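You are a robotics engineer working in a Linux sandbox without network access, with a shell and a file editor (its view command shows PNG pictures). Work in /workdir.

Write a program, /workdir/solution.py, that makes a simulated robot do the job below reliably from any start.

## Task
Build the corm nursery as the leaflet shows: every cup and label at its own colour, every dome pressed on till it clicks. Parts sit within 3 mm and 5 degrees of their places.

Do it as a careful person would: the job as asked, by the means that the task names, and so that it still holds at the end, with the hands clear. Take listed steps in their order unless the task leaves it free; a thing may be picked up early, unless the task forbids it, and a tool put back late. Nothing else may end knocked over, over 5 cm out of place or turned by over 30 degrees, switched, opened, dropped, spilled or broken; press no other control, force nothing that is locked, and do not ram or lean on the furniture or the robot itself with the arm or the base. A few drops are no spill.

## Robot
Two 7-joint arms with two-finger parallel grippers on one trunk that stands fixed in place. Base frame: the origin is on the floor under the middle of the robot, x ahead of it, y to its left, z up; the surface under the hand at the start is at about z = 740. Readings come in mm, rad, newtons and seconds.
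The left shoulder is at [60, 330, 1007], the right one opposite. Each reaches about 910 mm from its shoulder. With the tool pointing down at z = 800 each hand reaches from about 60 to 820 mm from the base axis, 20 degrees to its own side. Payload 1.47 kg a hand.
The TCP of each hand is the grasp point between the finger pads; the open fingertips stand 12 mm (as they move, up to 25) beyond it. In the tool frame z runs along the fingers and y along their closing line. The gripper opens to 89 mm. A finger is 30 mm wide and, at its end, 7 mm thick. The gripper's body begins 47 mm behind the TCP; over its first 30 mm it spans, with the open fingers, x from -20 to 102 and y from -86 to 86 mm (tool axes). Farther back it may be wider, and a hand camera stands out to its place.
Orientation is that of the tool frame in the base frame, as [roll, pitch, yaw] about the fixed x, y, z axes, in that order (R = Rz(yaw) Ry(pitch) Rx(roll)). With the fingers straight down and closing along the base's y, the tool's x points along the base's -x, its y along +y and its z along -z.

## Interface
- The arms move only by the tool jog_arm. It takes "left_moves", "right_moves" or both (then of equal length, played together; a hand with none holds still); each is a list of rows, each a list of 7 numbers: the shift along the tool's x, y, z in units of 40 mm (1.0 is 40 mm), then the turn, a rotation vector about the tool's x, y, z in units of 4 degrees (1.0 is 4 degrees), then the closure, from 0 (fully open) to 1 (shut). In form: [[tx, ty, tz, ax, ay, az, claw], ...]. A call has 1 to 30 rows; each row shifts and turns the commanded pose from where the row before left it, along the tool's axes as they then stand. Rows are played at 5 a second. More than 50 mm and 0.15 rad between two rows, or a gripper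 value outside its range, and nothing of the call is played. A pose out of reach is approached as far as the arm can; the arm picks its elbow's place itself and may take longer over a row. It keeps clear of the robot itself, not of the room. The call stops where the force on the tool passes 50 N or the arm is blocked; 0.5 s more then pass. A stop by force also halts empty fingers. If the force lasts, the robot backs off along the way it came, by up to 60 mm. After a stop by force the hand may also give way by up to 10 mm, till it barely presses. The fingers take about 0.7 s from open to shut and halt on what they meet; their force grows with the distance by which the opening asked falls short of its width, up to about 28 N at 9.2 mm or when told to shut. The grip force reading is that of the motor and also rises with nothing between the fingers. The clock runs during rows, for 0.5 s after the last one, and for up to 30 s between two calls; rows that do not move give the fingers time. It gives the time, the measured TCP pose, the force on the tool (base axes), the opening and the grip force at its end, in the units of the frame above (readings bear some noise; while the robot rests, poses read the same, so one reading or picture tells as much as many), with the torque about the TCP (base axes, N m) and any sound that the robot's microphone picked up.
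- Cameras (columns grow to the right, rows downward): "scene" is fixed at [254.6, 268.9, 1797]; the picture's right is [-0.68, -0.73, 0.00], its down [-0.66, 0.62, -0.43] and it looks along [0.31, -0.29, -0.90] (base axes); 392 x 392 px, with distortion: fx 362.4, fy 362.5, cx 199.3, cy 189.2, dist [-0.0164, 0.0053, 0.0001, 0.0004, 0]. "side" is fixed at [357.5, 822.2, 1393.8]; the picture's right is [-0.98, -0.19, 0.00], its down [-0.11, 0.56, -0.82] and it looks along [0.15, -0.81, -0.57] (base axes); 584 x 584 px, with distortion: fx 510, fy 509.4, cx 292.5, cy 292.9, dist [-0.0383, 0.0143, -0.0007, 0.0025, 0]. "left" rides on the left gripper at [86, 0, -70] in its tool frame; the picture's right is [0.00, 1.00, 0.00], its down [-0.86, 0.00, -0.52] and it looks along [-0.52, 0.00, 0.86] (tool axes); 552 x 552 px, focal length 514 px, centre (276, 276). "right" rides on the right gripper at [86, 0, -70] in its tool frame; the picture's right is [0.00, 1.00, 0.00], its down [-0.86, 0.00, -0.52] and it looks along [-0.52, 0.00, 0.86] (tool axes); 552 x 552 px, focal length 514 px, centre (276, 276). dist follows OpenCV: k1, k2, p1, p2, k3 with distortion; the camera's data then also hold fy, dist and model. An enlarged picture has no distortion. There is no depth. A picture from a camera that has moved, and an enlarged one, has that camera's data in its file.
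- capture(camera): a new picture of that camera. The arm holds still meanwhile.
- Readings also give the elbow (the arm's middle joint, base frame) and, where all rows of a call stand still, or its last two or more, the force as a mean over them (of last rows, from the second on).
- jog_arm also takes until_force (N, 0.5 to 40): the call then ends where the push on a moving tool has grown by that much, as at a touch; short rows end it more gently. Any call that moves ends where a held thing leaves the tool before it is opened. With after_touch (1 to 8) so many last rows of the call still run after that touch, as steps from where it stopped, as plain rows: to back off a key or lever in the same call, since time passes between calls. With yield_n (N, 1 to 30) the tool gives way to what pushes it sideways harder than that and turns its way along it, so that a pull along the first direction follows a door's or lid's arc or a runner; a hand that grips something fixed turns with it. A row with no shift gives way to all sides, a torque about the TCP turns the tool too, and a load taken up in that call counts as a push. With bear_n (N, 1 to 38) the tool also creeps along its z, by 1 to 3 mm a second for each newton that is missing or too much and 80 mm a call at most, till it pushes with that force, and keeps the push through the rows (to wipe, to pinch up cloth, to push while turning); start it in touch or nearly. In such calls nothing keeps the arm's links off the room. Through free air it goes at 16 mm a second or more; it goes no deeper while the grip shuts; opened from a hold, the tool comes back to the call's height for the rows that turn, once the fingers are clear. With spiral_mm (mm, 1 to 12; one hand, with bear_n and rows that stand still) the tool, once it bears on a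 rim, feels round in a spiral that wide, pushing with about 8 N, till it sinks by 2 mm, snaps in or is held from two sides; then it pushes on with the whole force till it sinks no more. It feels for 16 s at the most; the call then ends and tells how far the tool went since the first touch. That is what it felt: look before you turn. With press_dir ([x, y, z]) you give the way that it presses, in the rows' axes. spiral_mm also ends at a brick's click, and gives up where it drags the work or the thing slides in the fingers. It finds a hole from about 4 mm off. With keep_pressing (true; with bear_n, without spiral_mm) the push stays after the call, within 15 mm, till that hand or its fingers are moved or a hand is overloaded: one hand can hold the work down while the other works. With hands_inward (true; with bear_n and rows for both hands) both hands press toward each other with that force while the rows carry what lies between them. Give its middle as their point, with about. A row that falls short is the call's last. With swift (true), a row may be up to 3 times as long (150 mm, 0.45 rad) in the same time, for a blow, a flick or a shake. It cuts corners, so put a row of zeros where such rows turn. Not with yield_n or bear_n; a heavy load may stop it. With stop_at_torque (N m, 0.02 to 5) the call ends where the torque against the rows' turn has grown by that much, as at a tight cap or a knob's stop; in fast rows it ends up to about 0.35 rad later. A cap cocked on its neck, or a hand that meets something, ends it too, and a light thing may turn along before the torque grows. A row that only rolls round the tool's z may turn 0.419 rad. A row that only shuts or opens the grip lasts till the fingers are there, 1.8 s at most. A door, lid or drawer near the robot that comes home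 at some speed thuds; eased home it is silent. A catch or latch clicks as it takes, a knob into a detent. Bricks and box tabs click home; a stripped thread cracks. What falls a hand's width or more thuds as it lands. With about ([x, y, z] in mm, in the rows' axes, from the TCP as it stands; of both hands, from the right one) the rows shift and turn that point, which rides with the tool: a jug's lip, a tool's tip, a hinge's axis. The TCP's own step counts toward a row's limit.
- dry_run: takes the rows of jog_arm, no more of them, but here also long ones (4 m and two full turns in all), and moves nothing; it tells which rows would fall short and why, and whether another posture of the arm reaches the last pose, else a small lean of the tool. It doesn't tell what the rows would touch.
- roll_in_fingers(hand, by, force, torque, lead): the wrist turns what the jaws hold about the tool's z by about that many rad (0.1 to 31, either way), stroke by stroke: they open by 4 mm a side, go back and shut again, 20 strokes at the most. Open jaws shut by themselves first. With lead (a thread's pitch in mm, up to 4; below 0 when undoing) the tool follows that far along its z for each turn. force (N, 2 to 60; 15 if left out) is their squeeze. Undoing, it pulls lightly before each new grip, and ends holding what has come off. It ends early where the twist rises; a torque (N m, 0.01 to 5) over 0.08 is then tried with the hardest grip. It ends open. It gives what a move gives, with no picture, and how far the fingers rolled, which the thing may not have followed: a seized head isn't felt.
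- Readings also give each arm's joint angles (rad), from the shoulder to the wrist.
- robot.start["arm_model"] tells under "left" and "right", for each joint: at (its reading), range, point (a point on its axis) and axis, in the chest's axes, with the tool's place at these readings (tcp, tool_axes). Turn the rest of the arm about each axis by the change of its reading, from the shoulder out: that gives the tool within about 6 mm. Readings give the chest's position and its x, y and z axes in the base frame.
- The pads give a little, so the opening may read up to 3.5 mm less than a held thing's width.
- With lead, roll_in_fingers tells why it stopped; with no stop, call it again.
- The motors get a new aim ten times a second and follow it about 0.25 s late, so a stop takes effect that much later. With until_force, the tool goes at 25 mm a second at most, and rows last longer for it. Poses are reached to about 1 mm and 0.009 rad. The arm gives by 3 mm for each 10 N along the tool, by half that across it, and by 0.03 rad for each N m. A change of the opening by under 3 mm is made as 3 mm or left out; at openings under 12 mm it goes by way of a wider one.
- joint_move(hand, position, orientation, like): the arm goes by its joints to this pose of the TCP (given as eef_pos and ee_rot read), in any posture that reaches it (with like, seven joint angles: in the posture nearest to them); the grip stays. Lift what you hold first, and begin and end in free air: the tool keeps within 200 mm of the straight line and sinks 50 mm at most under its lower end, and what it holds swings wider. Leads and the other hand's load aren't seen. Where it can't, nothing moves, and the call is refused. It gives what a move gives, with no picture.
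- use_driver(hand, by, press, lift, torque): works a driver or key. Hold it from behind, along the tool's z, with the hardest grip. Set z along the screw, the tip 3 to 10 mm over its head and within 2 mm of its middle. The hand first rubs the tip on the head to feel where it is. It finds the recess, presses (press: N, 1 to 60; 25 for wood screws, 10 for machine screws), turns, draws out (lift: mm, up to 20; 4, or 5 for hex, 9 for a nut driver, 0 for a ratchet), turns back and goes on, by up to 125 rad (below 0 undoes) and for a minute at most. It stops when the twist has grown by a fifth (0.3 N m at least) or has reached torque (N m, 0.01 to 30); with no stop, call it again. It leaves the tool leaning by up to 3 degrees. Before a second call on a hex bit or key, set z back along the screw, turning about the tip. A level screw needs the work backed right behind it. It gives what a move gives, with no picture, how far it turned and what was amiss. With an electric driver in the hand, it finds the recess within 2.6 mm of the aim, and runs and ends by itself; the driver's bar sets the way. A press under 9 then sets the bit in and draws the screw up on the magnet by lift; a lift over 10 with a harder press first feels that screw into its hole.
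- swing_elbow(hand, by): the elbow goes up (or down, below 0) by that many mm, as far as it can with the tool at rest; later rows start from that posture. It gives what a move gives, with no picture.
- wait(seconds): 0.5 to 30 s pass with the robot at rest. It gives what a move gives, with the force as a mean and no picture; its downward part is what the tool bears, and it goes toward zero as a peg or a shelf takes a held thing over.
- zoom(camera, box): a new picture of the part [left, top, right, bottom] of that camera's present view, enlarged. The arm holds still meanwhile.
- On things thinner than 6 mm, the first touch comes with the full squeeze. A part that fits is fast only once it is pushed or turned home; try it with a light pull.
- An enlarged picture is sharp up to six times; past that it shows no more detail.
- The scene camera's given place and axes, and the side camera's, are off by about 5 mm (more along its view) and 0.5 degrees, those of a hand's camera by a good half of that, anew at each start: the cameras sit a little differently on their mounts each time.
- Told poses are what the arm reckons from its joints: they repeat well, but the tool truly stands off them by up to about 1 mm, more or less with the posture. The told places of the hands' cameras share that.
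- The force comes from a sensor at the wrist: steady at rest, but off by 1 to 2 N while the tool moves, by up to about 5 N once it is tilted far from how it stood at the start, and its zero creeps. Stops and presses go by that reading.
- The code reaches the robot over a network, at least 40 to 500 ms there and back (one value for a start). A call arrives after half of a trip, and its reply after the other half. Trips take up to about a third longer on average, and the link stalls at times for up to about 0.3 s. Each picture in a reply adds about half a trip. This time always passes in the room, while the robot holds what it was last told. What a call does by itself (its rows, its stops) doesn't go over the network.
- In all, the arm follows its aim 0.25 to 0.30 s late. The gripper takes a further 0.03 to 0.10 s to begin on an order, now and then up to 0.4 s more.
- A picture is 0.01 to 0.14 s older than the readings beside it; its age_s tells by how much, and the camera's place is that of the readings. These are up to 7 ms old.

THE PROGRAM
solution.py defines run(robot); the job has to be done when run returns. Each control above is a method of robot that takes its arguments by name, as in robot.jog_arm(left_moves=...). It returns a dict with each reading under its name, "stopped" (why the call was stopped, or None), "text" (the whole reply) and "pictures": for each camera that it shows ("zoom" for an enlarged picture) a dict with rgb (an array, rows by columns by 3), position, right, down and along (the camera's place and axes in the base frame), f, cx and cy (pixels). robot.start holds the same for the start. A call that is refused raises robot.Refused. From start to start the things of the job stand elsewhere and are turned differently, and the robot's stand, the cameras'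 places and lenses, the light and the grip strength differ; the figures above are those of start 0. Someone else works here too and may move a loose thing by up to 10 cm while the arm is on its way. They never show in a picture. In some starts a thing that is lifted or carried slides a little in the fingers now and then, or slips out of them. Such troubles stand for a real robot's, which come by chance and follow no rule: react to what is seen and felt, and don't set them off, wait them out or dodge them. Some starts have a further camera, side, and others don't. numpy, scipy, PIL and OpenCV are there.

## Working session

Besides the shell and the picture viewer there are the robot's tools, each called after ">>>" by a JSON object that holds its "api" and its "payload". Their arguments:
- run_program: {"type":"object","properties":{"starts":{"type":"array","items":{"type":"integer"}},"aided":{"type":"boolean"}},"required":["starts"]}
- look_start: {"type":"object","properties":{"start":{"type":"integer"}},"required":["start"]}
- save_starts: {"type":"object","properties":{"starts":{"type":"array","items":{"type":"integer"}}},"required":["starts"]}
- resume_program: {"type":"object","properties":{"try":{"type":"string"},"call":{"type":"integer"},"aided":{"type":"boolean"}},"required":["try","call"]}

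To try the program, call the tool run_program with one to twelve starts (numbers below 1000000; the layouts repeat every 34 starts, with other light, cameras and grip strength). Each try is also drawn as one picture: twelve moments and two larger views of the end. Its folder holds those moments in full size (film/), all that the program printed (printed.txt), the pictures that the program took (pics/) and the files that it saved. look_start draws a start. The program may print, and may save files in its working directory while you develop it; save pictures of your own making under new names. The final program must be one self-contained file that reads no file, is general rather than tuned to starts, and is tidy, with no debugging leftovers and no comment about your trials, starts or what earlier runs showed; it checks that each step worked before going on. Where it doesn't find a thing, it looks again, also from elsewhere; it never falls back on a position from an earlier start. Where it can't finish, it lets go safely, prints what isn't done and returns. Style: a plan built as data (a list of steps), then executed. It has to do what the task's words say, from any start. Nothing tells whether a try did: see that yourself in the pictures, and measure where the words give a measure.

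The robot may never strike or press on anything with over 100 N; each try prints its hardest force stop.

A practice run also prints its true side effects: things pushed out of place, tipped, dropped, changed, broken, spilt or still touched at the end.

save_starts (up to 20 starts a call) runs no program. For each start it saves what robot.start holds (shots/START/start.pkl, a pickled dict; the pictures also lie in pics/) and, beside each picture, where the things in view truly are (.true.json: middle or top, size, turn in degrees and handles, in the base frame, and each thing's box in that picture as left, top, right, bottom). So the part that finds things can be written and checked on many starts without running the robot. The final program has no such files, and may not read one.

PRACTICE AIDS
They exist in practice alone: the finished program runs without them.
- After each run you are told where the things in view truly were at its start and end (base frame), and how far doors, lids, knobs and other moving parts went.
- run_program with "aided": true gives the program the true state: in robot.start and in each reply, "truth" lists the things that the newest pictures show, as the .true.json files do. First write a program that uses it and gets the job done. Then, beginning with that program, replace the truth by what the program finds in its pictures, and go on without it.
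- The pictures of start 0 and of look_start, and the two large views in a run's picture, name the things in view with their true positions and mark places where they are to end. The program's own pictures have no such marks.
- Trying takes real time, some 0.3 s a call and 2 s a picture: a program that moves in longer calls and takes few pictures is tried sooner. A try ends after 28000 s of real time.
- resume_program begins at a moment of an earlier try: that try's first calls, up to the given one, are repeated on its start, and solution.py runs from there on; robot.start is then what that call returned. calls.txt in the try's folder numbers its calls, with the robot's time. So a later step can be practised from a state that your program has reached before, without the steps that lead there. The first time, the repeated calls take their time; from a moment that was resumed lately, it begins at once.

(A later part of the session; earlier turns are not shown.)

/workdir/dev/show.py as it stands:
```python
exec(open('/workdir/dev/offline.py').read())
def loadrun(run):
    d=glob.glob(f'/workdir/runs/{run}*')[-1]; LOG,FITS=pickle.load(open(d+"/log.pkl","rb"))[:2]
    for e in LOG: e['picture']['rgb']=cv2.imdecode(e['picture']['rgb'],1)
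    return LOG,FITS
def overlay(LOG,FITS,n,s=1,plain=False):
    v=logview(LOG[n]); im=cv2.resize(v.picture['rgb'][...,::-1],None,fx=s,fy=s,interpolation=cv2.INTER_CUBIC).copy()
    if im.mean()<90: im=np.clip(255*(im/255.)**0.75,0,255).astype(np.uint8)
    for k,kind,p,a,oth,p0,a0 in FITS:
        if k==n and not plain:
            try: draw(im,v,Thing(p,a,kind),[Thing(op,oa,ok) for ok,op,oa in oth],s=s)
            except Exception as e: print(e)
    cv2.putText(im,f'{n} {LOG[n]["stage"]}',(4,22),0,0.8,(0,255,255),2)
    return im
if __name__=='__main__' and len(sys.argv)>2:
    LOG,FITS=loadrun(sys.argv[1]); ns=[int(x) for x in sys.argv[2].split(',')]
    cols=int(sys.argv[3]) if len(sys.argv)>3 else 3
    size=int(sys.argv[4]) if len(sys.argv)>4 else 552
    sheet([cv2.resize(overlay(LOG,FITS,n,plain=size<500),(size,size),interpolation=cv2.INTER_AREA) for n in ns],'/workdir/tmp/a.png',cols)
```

```bash
cd /workdir; cat src/e_find.py | sed -n 1,359p
```

```text
# ---------------------------------------------------------------- finding things on the table

MAP_CORNER, MAP_CELL, MAP_SHAPE = vec(170, -660), 2.0, (400, 660)
WOOD_TINT = vec(-0.26, -0.27)
COLOURS = ("wood", "green", "purple", "white")


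def ramp(value, none, full):
    return np.clip((value - none) / (full - none), 0, 1)


def wood_tint(views):
    """The table's colour in these pictures, as (green less red, blue less green)."""
    tints = np.vstack([np.diff(view.light[:360:4, ::4].reshape(-1, 3)) for view in views])
    tint = np.median(tints[tints.sum(1) < np.percentile(tints.sum(1), 60)], axis=0)
    return np.median(tints[np.linalg.norm(tints - tint, axis=1) < 0.12], axis=0)


def sort_colours(view, tint):
    """Tells for each pixel how much it is each of COLOURS (white stands for all greys), how green and how bright."""
    a, b = np.moveaxis(np.diff(cv2.GaussianBlur(view.light, (0, 0), 0.8)) - tint + WOOD_TINT, -1, 0)
    green = ramp(a, 0.10, 0.20) * ramp(b, 0.02, -0.04)
    purple = ramp(b, 0.17, 0.29) * ramp(a, -0.02, -0.10)
    wood = ramp(a + b, -0.22, -0.34) * ramp(a, 0.0, -0.08)
    view.shades = np.dstack([wood, green, purple, np.clip(1 - wood - green - purple, 0, 1)]).astype(np.float32)
    view.greenness, view.bright = a, view.grey - np.average(view.grey, weights=wood + 1e-3)


def map_cells(points):
    """The rows and the columns of the map's cells under the points."""
    return tuple(np.clip(np.round((points[..., :2] - MAP_CORNER) / MAP_CELL).astype(int), 0, np.array(MAP_SHAPE) - 1).T)


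def flatten(view, image, height):
    """The image laid onto the table's map at this height, and how far it shows each cell."""
    to_camera = view.axes.T @ np.array([(0, MAP_CELL, 0), (MAP_CELL, 0, 0), vec(*MAP_CORNER, height) - view.eye]).T
    lens = np.array([[view.f, 0, view.centre[0] - 0.5], [0, view.f, view.centre[1] - 0.5], [0, 0, 1]])
    return [cv2.warpPerspective(layer.astype(np.float32), lens @ to_camera, MAP_SHAPE[::-1],
                                flags=cv2.INTER_LINEAR | cv2.WARP_INVERSE_MAP) for layer in (image, view.free)]


def mosaic(views, height):
    """The colours of the whole table as they lie at this height, one map for each of COLOURS."""
    total, count = np.zeros(MAP_SHAPE + (4,), np.float32), np.zeros(MAP_SHAPE, np.float32)
    for view in views:
        flat, seen = flatten(view, view.shades, height)
        total += flat * seen[..., None]
        count += seen
    return np.moveaxis(total / np.maximum(count, 1)[..., None], -1, 0).copy()


def stencil(reach, yaw=0.0):
    """The x and y of the map's cells round a thing turned by yaw, in the thing's frame."""
    steps = np.arange(-int(reach / MAP_CELL), int(reach / MAP_CELL) + 1) * MAP_CELL
    x, y = np.meshgrid(steps, steps, indexing="ij")
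    c, s = np.cos(np.radians(yaw)), np.sin(np.radians(yaw))
    return c * x + s * y, c * y - s * x


def mean_under(image, mask):
    return cv2.filter2D(image, -1, (mask / mask.sum()).astype(np.float32), borderType=cv2.BORDER_CONSTANT)


def ring_mean(image, inner, outer):
    radius = np.hypot(*stencil(outer))
    return mean_under(image, (radius >= inner) & (radius <= outer))


def summits(score, least, spacing):
    """The x and y of the score's peaks, best first."""
    size = 2 * int(spacing / MAP_CELL) + 1
    score = cv2.GaussianBlur(score, (0, 0), 0.7)
    cells = np.argwhere((score >= cv2.dilate(score, np.ones((size, size)))) & (score > least))
    return [MAP_CORNER + MAP_CELL * cell for cell in sorted(cells, key=lambda c: -score[tuple(c)])[:14]]


def best_pose(kind, score_at, yaws):
    """The thing at the place and yaw where score_at(yaw) peaks."""
    best = None
    for yaw in yaws:
        score = score_at(yaw)
        cell = np.unravel_index(np.argmax(score), MAP_SHAPE)
        if best is None or score[cell] > best.match:
            place = vec(*(MAP_CORNER + MAP_CELL * vec(*cell)), TABLE)
            best = Thing(place, turn(UP, yaw), kind, match=float(score[cell]))
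    return best


def find_green_plate(views, kind):
    """The nursery's base or the labels' stand."""
    wood, green, _, _ = mosaic(views, TABLE + BASE_FLOOR)
    _, _, half_x, half_y, _, _ = ROOM[kind][0]

    def score_at(yaw):
        x, y = stencil(np.hypot(half_x, half_y) + 16, yaw)
        outside = np.maximum(np.abs(x) - half_x, np.abs(y) - half_y)
        return mean_under(green, outside < 0) + mean_under(wood - green, (outside > 4) & (outside < 14)) - 1
    return best_pose(kind, score_at, np.arange(0, 180, 4))


def find_deck(views, height):
    """The deck as it would lie on the table under where its plate shows at this height."""
    _, _, purple, grey = mosaic(views, height)

    def score_at(yaw):
        x, y = stencil(150, yaw)
        near = {colour: np.min([np.hypot(x - a, y - b) for a, b in row], 0) for colour, row in RINGS.items()}
        plate = (np.abs(x) < 130) & (np.abs(y) < 64) & (near["white"] > 23) & (near["purple"] > 30)
        return (mean_under(purple, np.abs(near["purple"] - 25) < 3) + mean_under(grey, plate)
                - mean_under(grey, near["white"] < 16)) / 2
    return best_pose("deck", score_at, np.arange(0, 360, 4))


def round_candidates(view):
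    """Places in one picture where a cup, a dome or a leg may stand."""
    flat, seen = flatten(view, view.shades, TABLE + 46)
    wood, _, purple, grey = np.moveaxis(flat * seen[..., None], -1, 0).copy()
    filled = ring_mean(seen - wood, 6, 17)
    for colour, rim in (("purple", purple), ("white", grey)):
        score = ring_mean(rim, 20, 24) + filled - 1 - 0.5 * ring_mean(rim, 29, 33)
        yield from (Thing(vec(*at, TABLE), kind="cup", colour=colour) for at in summits(score, 0.5, 20))
    flat, seen = flatten(view, view.shades[..., 1].copy(), TABLE + 51)
    score = ring_mean(flat * seen, 0, 7) - 2 * ring_mean(flat * seen, 14, 20)
    yield from (Thing(vec(*at, TABLE), kind="dome") for at in summits(score, 0.4, 15))
    flat, seen = flatten(view, np.dstack([view.grey, view.shades[..., 0]]), TABLE + 17)
    light, wood = np.moveaxis(flat, -1, 0).copy()
    around = ring_mean(light * seen, 16, 22) / (ring_mean(seen, 16, 22) + 1e-3)
    score = (around - ring_mean(light, 0, 6)) * ring_mean(1 - wood, 0, 6) * (ring_mean(seen, 0, 8) > 0.99)
    score *= ring_mean(wood * seen + 1 - seen, 16, 26) > 0.35
    yield from (Thing(vec(*at, TABLE), kind="leg") for at in summits(score, 0.12, 12))


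def corners(thing, margin=0.0):
    """For each block of the room that the thing takes, points round its foot and its top."""
    out = circle(np.zeros(3), 1.0, 1.0)[0]
    return [thing.point(np.vstack([vec(x, y, z) + np.sign(out + 1e-9) * (half_x, half_y, 0) + (rounding + margin) * out
                                   for z in (0, top)]))
            for x, y, half_x, half_y, rounding, top in ROOM[thing.kind]]


def band(thing, inner, outer, height):
    """Points in a flat ring round the thing's axis."""
    return thing.point(np.vstack([circle(UP * height, radius, 2.0)[0] for radius in np.linspace(inner, outer, 4)]))


def likeness(view, thing):
    """How far the thing's colours and grain in the picture are those of its kind, from 0 to 1."""
    grain = np.abs(view.grey - cv2.GaussianBlur(view.grey, (0, 0), 2.5 * view.pixels_per_mm(thing.place)))
    if thing.kind == "cup":
        rim = view.mean_at(view.shades, band(thing, 21, 24, 43))[COLOURS.index(thing.colour)]
        soil = band(thing, 6, 16, 45)
        if thing.colour == "purple":
            return ramp(rim, 0.3, 0.7) * ramp(view.mean_at(view.shades, soil)[2], 0.4, 0.15)
        return ramp(rim, 0.3, 0.7) * ramp(view.mean_at(grain, soil), 0.055, 0.095)
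    if thing.kind == "dome":
        knob = band(thing, 1, 5.5, 55)
        return ramp(view.mean_at(view.shades, knob)[1], 0.4, 0.8) * ramp(view.mean_at(grain, knob), 0.09, 0.045)
    if thing.kind == "leg":
        body = np.vstack([band(thing, 1, 6, height) for height in (8, 18, 28)])
        darkness = view.mean_at(view.grey, band(thing, 13, 22, 0), [thing]) - view.mean_at(view.grey, body)
        return ramp(darkness, 0.1, 0.35) * ramp(view.mean_at(view.shades, body)[3], 0.5, 0.85)
    if thing.kind == "label":
        edge = thing.point(line(vec(-21, 0, 77), vec(21, 0, 77), 2.0)[0])
        return ramp(view.mean_at(view.shades, edge)[COLOURS.index(thing.colour)], 0.2, 0.6)
    return 1.0


def stands_free(view, thing):
    """How far a round thing has bare table round it, from 0 to 1."""
    radius = ROOM[thing.kind][0][4]
    return ramp(view.mean_at(view.shades, band(thing, radius + 5, radius + 14, 0), [thing])[0], 0.35, 0.85)


def confirm(views, thing, reach, swing=0.0, tests=(likeness,), others=()):
    """The thing as it best fits the views; its match is the mean over those that show it well."""
    seen = np.array([view.shows(np.vstack(corners(thing))).mean() for view in views])
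    views = [view for view, share in zip(views, seen) if share > 0.85 * seen.max()]
    if not views:
        return replace(thing, match=0.0)
    fits = [locate([view], thing, reach, swing, others) for view in views]
    best = max(fits, key=lambda fit: fit.match)
    marks = [fit.match * np.prod([test(view, fit) for test in tests]) if fit.match > 0.3 and apart(fit, best) < 5 else 0
             for view, fit in zip(views, fits)]
    return replace(best, match=float(np.mean(marks) + max(marks)) / 2)


def apart(thing, other):
    return np.linalg.norm((thing.place - other.place)[:2])


def covers(thing, other, margin):
    """Whether the other stands within the margin round the thing's foot."""
    _, _, half_x, half_y, rounding, _ = ROOM[thing.kind][0]
    return np.linalg.norm(np.maximum(np.abs(thing.local(other.place)[:2]) - (half_x, half_y), 0)) < rounding + margin


def find_round_parts(views, wanted, taken):
    """Up to as many of each (kind, colour) as are wanted, standing on the table beside the taken things."""
    tried = []
    for guess in (guess for view in views for guess in round_candidates(view)):
        known = any(old.sort == guess.sort and apart(old, guess) < 6 for old in tried)
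        if wanted[guess.sort] and not known and not any(covers(thing, guess, 3) for thing in taken):
            tried.append(guess)
    found = []
    fits = [confirm(views, guess, 5, tests=(likeness, stands_free)) for guess in tried]
    for fit in sorted(fits, key=lambda fit: -fit.match - 0.3 * (fit.kind == "cup" and fit.match > 0.5)):
        alike = sum(old.sort == fit.sort for old in found)
        crowded = any(covers(old, fit, ROOM[fit.kind][0][4] - 5) for old in found)
        if fit.match > (0.3 if fit.kind == "dome" else 0.42) and alike < wanted[fit.sort] and not crowded:
            found.append(fit)
    return found


def find_labels(views, stand, colours_wanted):
    """The labels of these colours that stand in the stand, no two in one slot."""
    fits = []
    for colour in colours_wanted:
        slots = [stand.carry(Thing(vec(*slot), kind="label", colour=colour)) for slot in STAND_SLOTS]
        fits.append(max((confirm(views, slot, 4, 3) for slot in slots), key=lambda fit: fit.match))
    return [fit for fit in fits
            if fit.match > 0.25 and not any(apart(fit, other) < 10 and other.match > fit.match for other in fits)]


def strange_pixels(view, things):
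    """Where the picture shows neither the table nor one of the things."""
    known = view.cover(points for thing in things for points in corners(thing, 5.0))
    return cv2.morphologyEx((view.shades[..., 0] < 0.5) * (1 - known), cv2.MORPH_CLOSE, np.ones((13, 13), np.uint8))


def find_backdrop(view, things):
    """Where the picture shows something that is too big to be a part."""
    _, labels, boxes, _ = cv2.connectedComponentsWithStats(strange_pixels(view, things).astype(np.uint8))
    big = np.r_[False, boxes[1:, 2:4].max(1) > 110]
    return cv2.dilate(big[labels].astype(np.float32), np.ones((9, 9)))


def find_clutter(views, things):
    """The map's cells where something else than the known things hides the table."""
    strange, bare = np.zeros(MAP_SHAPE, bool), np.zeros(MAP_SHAPE, bool)
    for view in views:
        flat, seen = flatten(view, np.dstack([view.shades[..., 0], strange_pixels(view, things)]), TABLE)
        bare |= (seen > 0.99) & (flat[..., 0] - flat[..., 1] > 0.5)
        strange |= (seen > 0.99) & (flat[..., 1] > 0.5)
    return cv2.morphologyEx((strange & ~bare).astype(np.uint8), cv2.MORPH_OPEN, np.ones((4, 4), np.uint8))


# ---------------------------------------------------------------- finding a part that has fallen

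# The patch of colour by which a part is told: its height over the part's foot, its radius, and how low it can lie.
PATCH = {"leg": (17, 7, 7), "cup": (26, 20, 22), "dome": (24, 20, 20), "label": (60, 16, 2), "deck": (4, 40, 4),
         CAPPED: (42, 20, 22)}


def look_alikes(things, kind, colour):
    """Clouds of points round whatever else shows the colour of this part's patch."""
    for thing in things:
        if thing.kind == "deck" and colour:
            for x, y in RINGS[colour]:
                rims = [circle(vec(x, y, DECK_PLATE), radius, radius / 3)[0] for radius in (20, 30)]
                yield from thing.point(np.stack([*rims, *np.roll(rims, 1, axis=1)], 1))
            yield corners(thing, 3.0)[2 + list(SOCKETS).index(colour)]
        elif thing.kind not in ("base", "deck") and (colour != "purple" or thing.colour == colour):
            yield from corners(thing, 3.0) * ((kind, thing.kind) != ("dome", "cup"))


def patch_evidence(view, things, kind, colour):
    """For each pixel, how much it has the colour of the part's patch, and whether it can tell at all."""
    def cover(*kinds):
        return view.cover(points for thing in things if thing.kind in kinds for points in corners(thing, 3.0))

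    told = 1 - view.cover(look_alikes(things, kind, colour))
    if kind == "dome":
        nursery, plate = cover("deck", "cup"), cover("deck") > cover("cup", "dome")
        tinge = ramp(view.greenness - np.median(view.greenness[plate]), 0.025, 0.06) if plate.any() else 0.0
        shown = np.where(nursery, tinge, 1 - view.shades[..., 0])
        told *= 1 - cover("base") * view.shades[..., 1]
    elif colour == "purple":
        shown = view.shades[..., 2]
    elif colour == "white":
        shown = view.shades[..., 3] * ramp(view.bright - 0.45 * cover("deck"), -0.15, 0.15)
    else:
        shown = view.shades[..., 3] * ramp(view.bright, -0.1, -0.35)
    return np.dstack([shown * told, told])


def find_patches(views, evidence, kind, floor, ceiling):
    """Marks and places, between the floor's and the ceiling's heights, where the views agree on the part's colour."""
    _, radius, lowest = PATCH[kind]
    best, heights = np.zeros(MAP_SHAPE, np.float32), np.zeros(MAP_SHAPE)
    for height in TABLE + np.arange(lowest, 160, 3):
        flats = [flatten(view, layer, height) for view, layer in zip(views, evidence)]
        total = sum(flat * seen[..., None] for flat, seen in flats)
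        shown, told = np.moveaxis(cv2.GaussianBlur(total, (0, 0), 0.6 * radius / MAP_CELL), -1, 0)
        score = (shown / (told + 0.6) - 3e-4 * (height - floor)) * (floor + lowest <= height) * (height < ceiling)
        heights[score > best], best = height, np.maximum(best, score)
    return [(float(best[map_cells(at)]), vec(*at, heights[map_cells(at)])) for at in summits(best, 0.12, 24)]


def attitudes(kind):
    """Ways in which a part may lie, some 15 degrees apart."""
    if kind == "label":
        tipped = [turn((1, 0, 0), roll) for roll in (0, 30, 60, 75, 90, 110)]
        tipped += [turn((0, 1, 0), pitch) for pitch in (71, 90)]
        return [turn(UP, yaw) @ axes for yaw in range(0, 360, 15) for axes in tipped]
    return [turn(UP, yaw) @ turn((0, 1, 0), lean) for lean in range(0, 121 if kind == "leg" else 181, 15)
            for yaw in np.linspace(0, 360, max(1, round(24 * np.sin(np.radians(lean)))), endpoint=False)]


def refit(views, thing, others, reach):
    """Fits the thing in all its freedoms, from a pose that is good to about the reach."""
    round_part = thing.kind not in ("label", "deck")
    swing = reach * (0.7 if thing.kind == "deck" else 2.0)
    for freedoms in (sweep, settle, settle):
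        thing = freedoms(views, thing, (reach, reach, reach, swing, swing, swing * (not round_part)), others,
                         thing.axes, thing.point((0, 0, PATCH[thing.kind][0])))
    if round_part and thing.lean > 0.1:
        thing = replace(thing, axes=turn(UP, heading(thing.axes[:, 2])) @ turn((0, 1, 0), thing.lean))
    return thing


def exposure(views, thing, others):
    """The share of the thing's edges that the others leave in view."""
    shown, whole = (sum(len(view.outline(thing, hiding)[0]) for view in views) for hiding in (others, ()))
    return shown / max(whole, 1)


def coincide(part, other):
    """Whether two finds are one and the same part."""
    first, second = (thing.point(UP * PATCH[thing.kind][0]) for thing in (part, other))
    return part.colour == other.colour and np.linalg.norm(first - second) < 1.3 * PATCH[part.kind][1]


def colour_of(views, part, others):
    """Whether a cup or a label, however it lies, is purple or white."""
    if part.kind == "label":
        points = part.point(box_points((-4, 0, 6), (4, 0, 74), 4.0))
    else:
        points = np.vstack([band(part, radius, radius, height) for radius, height in ((19, 12), (25, 31), (25, 37))])
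        others = [*others, part]
    return "purple" if np.median([view.mean_at(view.shades, points, others)[2] for view in views]) > 0.25 else "white"


def find_pose(views, rough, others):
    """How a part lies, from pictures of it from several sides and the rough place of its patch."""
    if rough.kind == "deck":
        ways = [rough.axes @ turn(UP, yaw) @ turn((0, 1, 0), pitch) @ turn((1, 0, 0), roll)
                for yaw in (-5, 0, 5) for pitch in range(-21, 22, 7) for roll in range(-36, 37, 9)]
    else:
        ways = attitudes(rough.kind)
    guesses = [replace(rough, place=rough.place - axes[:, 2] * PATCH[rough.kind][0], axes=axes) for axes in ways]
    reach, frame = min(PATCH[rough.kind][1] + 3, 20), np.diag([1.0, 1.0, 3.0])
    tried = [sweep(views, guess.moved(UP * max(TABLE - guess.lowest, 0)), (reach, reach, reach / 4, 0, 0, 0),
                   others, frame, step=4.0) for guess in guesses]
    fits = [refit(views, guess, others, 4) for guess in sorted(tried, key=lambda guess: -guess.match)[:10]]
    fits = [fit for fit in fits if fit.lowest > TABLE - 4 and exposure(views, fit, others) > 0.45]
    best = max(fits, key=lambda fit: fit.match, default=replace(rough, match=0.0))
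    return replace(best, axes=turn(UP, best.yaw) if best.lean < 3 else best.axes, stray=True,
                   colour=rough.colour and colour_of(views, best, others))
```

```bash
cd /workdir; cat dev/replay.py dev/debug.py dev/ed.py; ls runs | tail -30; ls runs/050_start76; cat runs/050_start76/printed.txt | tail -30
```

```text
import os
exec(open('/workdir/dev/show.py').read().split("if __name__")[0])
class R: start=pickle.load(open('/workdir/shots/0/start.pkl','rb'))
def restore(run,name,k=0):
    LOG,FITS=loadrun(run); d=glob.glob(f'/workdir/runs/{run}*')[-1]
    st=[s for s in pickle.load(open(d+'/states.pkl','rb')) if s[0]==name]
    if k is None: return [(s[1],s[2]) for s in st]
    _,n,args,done,base,stand,loose,vn=st[k][:8]
    b=Builder(R,build_plan()); b.done=[b.plan[i+(i>=24 and int(os.path.basename(d)[:3])<=46)] for i in done]
    T=lambda t:Thing(*t)
    b.base,b.stand,b.loose=T(base),T(stand),[T(t) for t in loose]
    b.tints={a:wood_tint([logview(LOG[i]) for i in vn if LOG[i]['side']==a.side]) for a in b.arms}
    def V(i):
        v=logview(LOG[i]); sort_colours(v,b.tints[b.arms[LOG[i]['side']=='right']]); v.n=i; return v
    b.views=[V(i) for i in vn]; b.V=V; b.n=n; b.args=args; b.LOG=LOG
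    b.backdrops=[find_backdrop(V(i),b.things()) for i in range(8)]
    b.clutter=Relief.of_clutter(find_clutter(b.views,b.things()))
    return b
def P(p): return f'({p.place[0]:.1f} {p.place[1]:.1f} {p.place[2]:.1f} yaw {p.yaw:.1f} lean {p.lean if isinstance(p,Thing) else 180-p.lean:.1f})'


# ================================================================ development aids
import pickle, time, traceback
np.set_printoptions(precision=2, suppress=True, linewidth=200)
LOG, FITS = [], []
_file = open('dbg.txt', 'w')
def dbg(*a):
    print(*a, file=_file, flush=True)
def P(p): return f'({p.place[0]:.1f} {p.place[1]:.1f} {p.place[2]:.1f} yaw {p.yaw:.1f} lean {p.lean if isinstance(p,Thing) else 180-p.lean:.1f})'
def Q(arm): return '['+' '.join(f'{q:.1f}' for q in arm.reply[arm.side+'_joint angles'])+']'
def look(self):
    r = self.robot.capture(camera=self.side); picture = r['pictures'][self.side]; self.listen(r)
    if 'heard' in r['text']: dbg('   capture', [l for l in r['text'].splitlines() if l.startswith('heard')])
    v = View(picture, Fingers(self.tool.place, self.tool.axes, opening=self.opening), self.mount_error); v.n = len(LOG)
    h = self.held
    LOG.append(dict(side=self.side, picture={**picture, 'rgb': cv2.imencode('.png', picture['rgb'])[1]}, tool=(self.tool.place, self.tool.axes), opening=self.opening, err=self.mount_error,
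                    truth=r.get('truth'), held=h and (h.place, h.axes, h.kind, h.colour), stage=STAGE[-1]))
    if STAGE[-1] != 'scan' or v.n % 4 == 0 or self.wound_up: dbg(f'  look {v.n} {self.side} {P(self.tool)} q{Q(self)}')
    return v
Arm.look = look
STAGE = ['']
_jog = Arm.jog
def jog(self, poses, **o):
    s = _jog(self, poses, **o); r = self.reply
    extra = [l for l in r['text'].split('\n') if l and not l.startswith(('left_', 'right_', 'chest', 't:', 'left joints allow', 'right joints allow', 'truth', 'stops so far'))]
    extra = ['touch' if 'changed by as much' in e else e[:220] for e in extra]
    if o or extra or len(poses) == 3 and poses[0] is poses[2] or np.linalg.norm(self.tool.place-self.aim.place) > 4:
        dbg(f"    t{r['t']:.0f} {len(poses)}r {' '.join(f'{k[:4]}{v}' for k,v in o.items() if k!='press_dir')} {P(self.tool)} off {(self.tool.place-poses[-1].place).round(1)} F {r[self.side+'_force']} op {self.opening} {extra or ''}{Q(self) if extra and extra!=['touch'] else ''}")
    return s
Arm.jog = jog
_settle = settle
QUIET = [False]
def note(views, thing, f, others, frame=np.eye(3)):
    sw = np.degrees(Rotation.from_matrix(f.axes @ thing.axes.T).as_rotvec()) @ frame
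    dbg(f'    fit v{views[0].n}{"+" if len(views)>1 else ""} {thing.kind} {P(f)} d {((f.place-thing.place)@frame).round(1)} r {sw.round(1)} m {f.match:.2f}')
    for view in views: FITS.append((view.n, f.kind, f.place, f.axes, [(o.kind, o.place, o.axes) for o in others], thing.place, thing.axes))
def settle(views, thing, play, others=(), frame=np.eye(3), pivot=None):
    f = _settle(views, thing, play, others, frame, pivot)
    if not QUIET[0]: note(views, thing, f, others, frame)
    return f
_find_pose = find_pose
def find_pose(views, rough, others):
    was = QUIET[0]; QUIET[0] = True; t0 = time.process_time()
    f = _find_pose(views, rough, others); QUIET[0] = was
    dbg(f'   pose from {rough.place.round()} {time.process_time()-t0:.0f}s'); note(views, rough, f, others)
    return f
STATES = []
def _wrap(name, quiet=False, after=None, say=True):
    old = getattr(Builder, name)
    def new(self, *a, **k):
        was = QUIET[0]; QUIET[0] = quiet; STAGE.append(name)
        if say: dbg(f'{name} {[x.name if isinstance(x, Step) else x for x in a if isinstance(x, (Step, str))] or ""}')
        if name in ('search', 'choose_way'):
            T = lambda t: (t.place, t.axes, t.kind, t.colour, t.match, t.stray)
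            STATES.append((name, len(LOG), [x for x in a if not isinstance(x, Step)], [self.plan.index(s) for s in self.done], T(self.base), T(self.stand), [T(t) for t in self.loose], [v.n for v in self.views]))
        try: r = old(self, *a, **k)
        except Trouble as e:
            if not getattr(e, 'told', 0): dbg(f'!! {name}: {e}'); e.told = 1
            raise
        finally: QUIET[0] = was; STAGE.pop()
        if after: after(self, r)
        return r
    setattr(Builder, name, new)
_wrap('scan', True)
_wrap('measure_mounts', True, lambda b, r: dbg([a.mount_error for a in b.arms]))
_wrap('take_stock', True, lambda b, r: dbg('; '.join(f'{t.kind}{(t.colour or "")[:1]} {t.place[0]:.0f},{t.place[1]:.0f} {t.match:.2f}' for t in (b.base, b.stand, *b.loose))))
_wrap('choose_way', False, lambda b, w: dbg(f'  {w.arm.side} cost {w.cost:.1f} {P(w.part)} pick {P(w.part.carry(w.pick))} {"direct" if w.put else f"DETOUR rel {180-w.pick.lean:.0f} low {w.hold.low} gap {w.hold.gap} aside {w.hold.aside}"}' if w else '  NO WAY'))
_wrap('hints', False, lambda b, r: dbg('   hints', [(*h.place.round().astype(int).tolist(), round(h.match, 2)) for h in r[:3]]), False)
_wrap('holds', False, lambda b, r: r or dbg('    DOES NOT HOLD'), False)
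_wrap('steady', False, lambda b, r: dbg('   steadies', [(a.side, P(a.tool), Q(a)) for a in b.arms if a.post]))
def watch(b, r):
    r = b.arms[0].robot.capture(camera='scene') if 'truth' in b.arms[0].robot.start and b.clicked else {}
    c = sorted([t for t in r.get('truth', []) if 'corm' in t['name']], key=lambda t: (t['name'], round(t['centre'][1] / 35)))
    if c: dbg('   CUPS', ' | '.join(f"{t['centre'][2]-789:.0f} {t['tilt']:.0f} {t['yaw']:.0f}" for t in c))
_wrap('press_home', False, watch)
_wrap('fit', False, watch, False)
_wrap('sign_off', False, watch)
_lean = Arm.lean
def lean(self, push, step=1.0):
    _lean(self, push, step); dbg(f"    t{self.reply['t']:.0f} lean {push:.1f} {P(self.tool)} push {self.push.round(1)}")
Arm.lean = lean
for _n in ('pick', 'put', 'set_down', 'inspect', 'search', 'empty_hands', 'drag'): _wrap(_n)
_posture = Arm.take_posture
def take_posture(self, pose):
    q, w = Q(self), self.wound_up; ok = _posture(self, pose)
    if w or not ok or self.wound_up or self.reply['stopped']: dbg(f'posture {self.side} {q} -> {Q(self)} {ok} {self.reply["stopped"]}')
    return ok
Arm.take_posture = take_posture
_run = run
def run(robot):
    try: _run(robot)
    except Exception:
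        dbg(traceback.format_exc()); print(traceback.format_exc()[-250:])
    import resource; dbg('peak MB', resource.getrusage(0).ru_maxrss / 1e3, 'cpu', time.process_time())
    pickle.dump((LOG, FITS), open('log.pkl', 'wb')); pickle.dump(STATES, open('states.pkl', 'wb'))
def sub(path, old, new):
    s=open(path).read(); assert s.count(old)==1, (path, s.count(old), old[:60]); open(path,'w').write(s.replace(old,new))
def between(path, a, b, new):
    s=open(path).read(); i=s.index(a); j=s.index(b,i) if b else len(s); open(path,'w').write(s[:i]+new+s[j:])
A,B,C,D,E,F,G=[f'/workdir/src/{n}.py' for n in 'a_head b_arm c_shapes d_vision e_find f_room g_job'.split()]
046_start54
046_start71
047_start95
047_start96
047_start97
047_start98
048_start100
048_start101
048_start102
048_start103
048_start104
048_start105
048_start106
048_start99
049_start107
049_start108
049_start109
049_start110
049_start111
049_start112
049_start113
049_start114
050_start105
050_start110
050_start51
050_start71
050_start75
050_start76
050_start98
050_start99
calls.txt
dbg.txt
film
film.png
log.pkl
pics
printed.txt
solution.py
states.pkl
white cup 2 in its ring: the left arm was stopped: stopped in row 26 (
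white cup 2 in its ring: the left arm was stopped: stopped in row 2 (l
white cup 2 in its ring: the left arm was stopped: stopped in row 2 (l
white cup 2 in its ring: the left arm was stopped: stopped in row 2 (l
white cup 2 in its ring: the left arm was stopped: stopped in row 2 (l
white cup 2 in its ring: the left arm was stopped: stopped in row 2 (l
white cup 2 in its ring: the left arm was stopped: stopped in row 2 (l
white cup 2 in its ring: the left arm was stopped: stopped in row 2 (l
white cup 2 in its ring: the left arm was stopped: stopped in row 2 (l
white cup 2 in its ring: the left arm was stopped: stopped in row 2 (l
white cup 2 in its ring: the left arm was stopped: stopped in row 2 (l
white cup 2 in its ring: the left arm was stopped: stopped in row 2 (l
Not done: white cup 2 in its ring; purple cup 3 in its ring; dome on w
```

```bash
cd /workdir; grep -n "DETOUR\|!!\|stopped\|blocked" runs/050_start76/dbg.txt | cut -c1-260 | head -20; grep -n "DETOUR" -A40 runs/050_start76/dbg.txt | cut -c1-230 | head -70
```

```text
717:  left cost 47.0 (329.9 -41.8 763.9 yaw -30.3 lean 89.6) pick (366.7 -63.3 777.6 yaw -30.3 lean 9.6) DETOUR rel 80 low 24 gap 18 aside 0.0
726:    t1391 26r  (356.2 -147.0 815.1 yaw -71.6 lean 77.7) off [0.5 0.5 6.4] F [0.3, 1.5, -0.7] op 49.2 ['the left forearm leant on something, up to 55 N', 'hardest press of base, trunk or arm so far: 42 N', 'stopped in row 26 (left hand): the arm was blocked
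727:!! set_down: the left arm was stopped: stopped in row 26 (left hand): the arm was blocked (forearm on something outside); the commanded pose is now the measured one
730:    t1396 7r  (357.1 -148.2 814.7 yaw -72.3 lean 77.6) off [ 1.2 39.2  6. ] F [0.4, 1.7, -0.6] op 49.2 ['the left forearm leant on something, up to 47 N', 'hardest press of base, trunk or arm so far: 42 N', 'stopped in row 2 (left hand): the arm was blocke
731:!! set_down: the left arm was stopped: stopped in row 2 (left hand): the arm was blocked (forearm on something outside); the commanded pose is now the measured one
734:    t1402 7r  (358.2 -148.5 814.3 yaw -72.8 lean 77.5) off [ 2.1 38.9  5.6] F [0.4, 1.4, -0.6] op 49.2 ['the left forearm leant on something, up to 50 N', 'hardest press of base, trunk or arm so far: 42 N', 'stopped in row 2 (left hand): the arm was blocke
735:!! set_down: the left arm was stopped: stopped in row 2 (left hand): the arm was blocked (forearm on something outside); the commanded pose is now the measured one
738:    t1407 7r  (358.2 -149.3 813.0 yaw -72.8 lean 77.3) off [ 2.  38.   4.3] F [0.2, 1.6, -0.6] op 49.2 ['the left forearm leant on something, up to 43 N', 'hardest press of base, trunk or arm so far: 42 N', 'stopped in row 2 (left hand): the arm was blocke
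739:!! set_down: the left arm was stopped: stopped in row 2 (left hand): the arm was blocked (hand on something outside); the commanded pose is now the measured one
742:    t1412 7r  (359.1 -149.4 812.5 yaw -73.2 lean 77.1) off [ 2.9 37.9  3.8] F [0.4, 1.5, -0.6] op 49.2 ['the left forearm leant on something, up to 41 N', 'hardest press of base, trunk or arm so far: 42 N', 'stopped in row 2 (left hand): the arm was blocke
743:!! set_down: the left arm was stopped: stopped in row 2 (left hand): the arm was blocked (forearm on something outside); the commanded pose is now the measured one
746:    t1418 7r  (358.3 -150.0 812.3 yaw -73.1 lean 77.1) off [ 2.  57.3  3.6] F [0.2, 1.5, -0.5] op 49.2 ['the left forearm leant on something, up to 34 N', 'hardest press of base, trunk or arm so far: 42 N', 'stopped in row 2 (left hand): the arm was blocke
747:!! set_down: the left arm was stopped: stopped in row 2 (left hand): the arm was blocked (forearm on something outside); the commanded pose is now the measured one
750:    t1423 7r  (358.1 -150.2 812.3 yaw -73.3 lean 77.1) off [ 1.8 57.1  3.6] F [0.3, 1.6, -0.6] op 49.2 ['the left forearm leant on something, up to 31 N', 'hardest press of base, trunk or arm so far: 42 N', 'stopped in row 2 (left hand): the arm was blocke
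751:!! set_down: the left arm was stopped: stopped in row 2 (left hand): the arm was blocked (forearm on something outside); the commanded pose is now the measured one
754:    t1428 7r  (357.4 -150.4 812.6 yaw -73.6 lean 77.3) off [21.1 36.9  3.9] F [0.4, 1.5, -0.8] op 49.2 ['the left forearm leant on something, up to 27 N', 'hardest press of base, trunk or arm so far: 42 N', 'stopped in row 2 (left hand): the arm was blocke
755:!! set_down: the left arm was stopped: stopped in row 2 (left hand): the arm was blocked (forearm on something outside); the commanded pose is now the measured one
758:    t1434 7r  (358.4 -152.1 813.1 yaw -74.3 lean 77.3) off [22.  35.2  4.4] F [0.4, 1.3, -0.8] op 49.2 ['the left forearm leant on something, up to 24 N', 'hardest press of base, trunk or arm so far: 42 N', 'stopped in row 2 (left hand): the arm was blocke
759:!! set_down: the left arm was stopped: stopped in row 2 (left hand): the arm was blocked (hand on something outside); the commanded pose is now the measured one
762:    t1439 7r  (357.4 -152.7 813.2 yaw -74.7 lean 77.3) off [20.9 34.5  4.5] F [0.3, 1.4, -0.7] op 49.2 ['the left forearm leant on something, up to 29 N', 'hardest press of base, trunk or arm so far: 42 N', 'stopped in row 2 (left hand): the arm was blocke
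717:  left cost 47.0 (329.9 -41.8 763.9 yaw -30.3 lean 89.6) pick (366.7 -63.3 777.6 yaw -30.3 lean 9.6) DETOUR rel 80 low 24 gap 18 aside 0.0
718-pick 
719-    t1369 3r  (519.9 620.2 1109.8 yaw 19.9 lean 0.1) off [-0.1  0.2 -0.3] F [0.7, 0.7, 0.5] op 88.3 
720-  look 117 left (367.4 -63.8 822.7 yaw -30.1 lean 9.7) q[0.8 0.4 0.1 1.9 0.0 1.0 0.4]
721-    fit v117 capped cup (330.7 -40.7 763.9 yaw -30.1 lean 89.6) d [ 0.1 -0.3  0. ] r [-0.  -0.   0.2] m 0.90
722-    t1376 3r  (367.6 -62.6 822.6 yaw -30.4 lean 9.7) off [ 0.1 -0.5 -0. ] F [0.8, 0.5, 0.7] op 67.6 
723-    t1379 10r unti5.0 (368.5 -62.4 777.4 yaw -30.4 lean 9.7) off [ 0.9 -0.1 -0.2] F [0.8, 0.5, 0.7] op 67.6 
724-    t1381 3r  (368.5 -62.3 777.4 yaw -30.4 lean 9.7) off [ 0.9 -0.  -0.2] F [0.9, 0.5, 0.8] op 49.2 
725-set_down 
726-    t1391 26r  (356.2 -147.0 815.1 yaw -71.6 lean 77.7) off [0.5 0.5 6.4] F [0.3, 1.5, -0.7] op 49.2 ['the left forearm leant on something, up to 55 N', 'hardest press of base, trunk or arm so far: 42 N', 'stopped in row 26 (l
727-!! set_down: the left arm was stopped: stopped in row 26 (left hand): the arm was blocked (forearm on something outside); the commanded pose is now the measured one
728-empty_hands 
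729-set_down 
730-    t1396 7r  (357.1 -148.2 814.7 yaw -72.3 lean 77.6) off [ 1.2 39.2  6. ] F [0.4, 1.7, -0.6] op 49.2 ['the left forearm leant on something, up to 47 N', 'hardest press of base, trunk or arm so far: 42 N', 'stopped in row 2 (
731-!! set_down: the left arm was stopped: stopped in row 2 (left hand): the arm was blocked (forearm on something outside); the commanded pose is now the measured one
732-empty_hands 
733-set_down 
734-    t1402 7r  (358.2 -148.5 814.3 yaw -72.8 lean 77.5) off [ 2.1 38.9  5.6] F [0.4, 1.4, -0.6] op 49.2 ['the left forearm leant on something, up to 50 N', 'hardest press of base, trunk or arm so far: 42 N', 'stopped in row 2 (
735-!! set_down: the left arm was stopped: stopped in row 2 (left hand): the arm was blocked (forearm on something outside); the commanded pose is now the measured one
736-empty_hands 
737-set_down 
738-    t1407 7r  (358.2 -149.3 813.0 yaw -72.8 lean 77.3) off [ 2.  38.   4.3] F [0.2, 1.6, -0.6] op 49.2 ['the left forearm leant on something, up to 43 N', 'hardest press of base, trunk or arm so far: 42 N', 'stopped in row 2 (
739-!! set_down: the left arm was stopped: stopped in row 2 (left hand): the arm was blocked (hand on something outside); the commanded pose is now the measured one
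740-empty_hands 
741-set_down 
742-    t1412 7r  (359.1 -149.4 812.5 yaw -73.2 lean 77.1) off [ 2.9 37.9  3.8] F [0.4, 1.5, -0.6] op 49.2 ['the left forearm leant on something, up to 41 N', 'hardest press of base, trunk or arm so far: 42 N', 'stopped in row 2 (
743-!! set_down: the left arm was stopped: stopped in row 2 (left hand): the arm was blocked (forearm on something outside); the commanded pose is now the measured one
744-empty_hands 
745-set_down 
746-    t1418 7r  (358.3 -150.0 812.3 yaw -73.1 lean 77.1) off [ 2.  57.3  3.6] F [0.2, 1.5, -0.5] op 49.2 ['the left forearm leant on something, up to 34 N', 'hardest press of base, trunk or arm so far: 42 N', 'stopped in row 2 (
747-!! set_down: the left arm was stopped: stopped in row 2 (left hand): the arm was blocked (forearm on something outside); the commanded pose is now the measured one
748-empty_hands 
749-set_down 
750-    t1423 7r  (358.1 -150.2 812.3 yaw -73.3 lean 77.1) off [ 1.8 57.1  3.6] F [0.3, 1.6, -0.6] op 49.2 ['the left forearm leant on something, up to 31 N', 'hardest press of base, trunk or arm so far: 42 N', 'stopped in row 2 (
751-!! set_down: the left arm was stopped: stopped in row 2 (left hand): the arm was blocked (forearm on something outside); the commanded pose is now the measured one
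752-empty_hands 
753-set_down 
754-    t1428 7r  (357.4 -150.4 812.6 yaw -73.6 lean 77.3) off [21.1 36.9  3.9] F [0.4, 1.5, -0.8] op 49.2 ['the left forearm leant on something, up to 27 N', 'hardest press of base, trunk or arm so far: 42 N', 'stopped in row 2 (
755-!! set_down: the left arm was stopped: stopped in row 2 (left hand): the arm was blocked (forearm on something outside); the commanded pose is now the measured one
756-empty_hands 
757-set_down 
```

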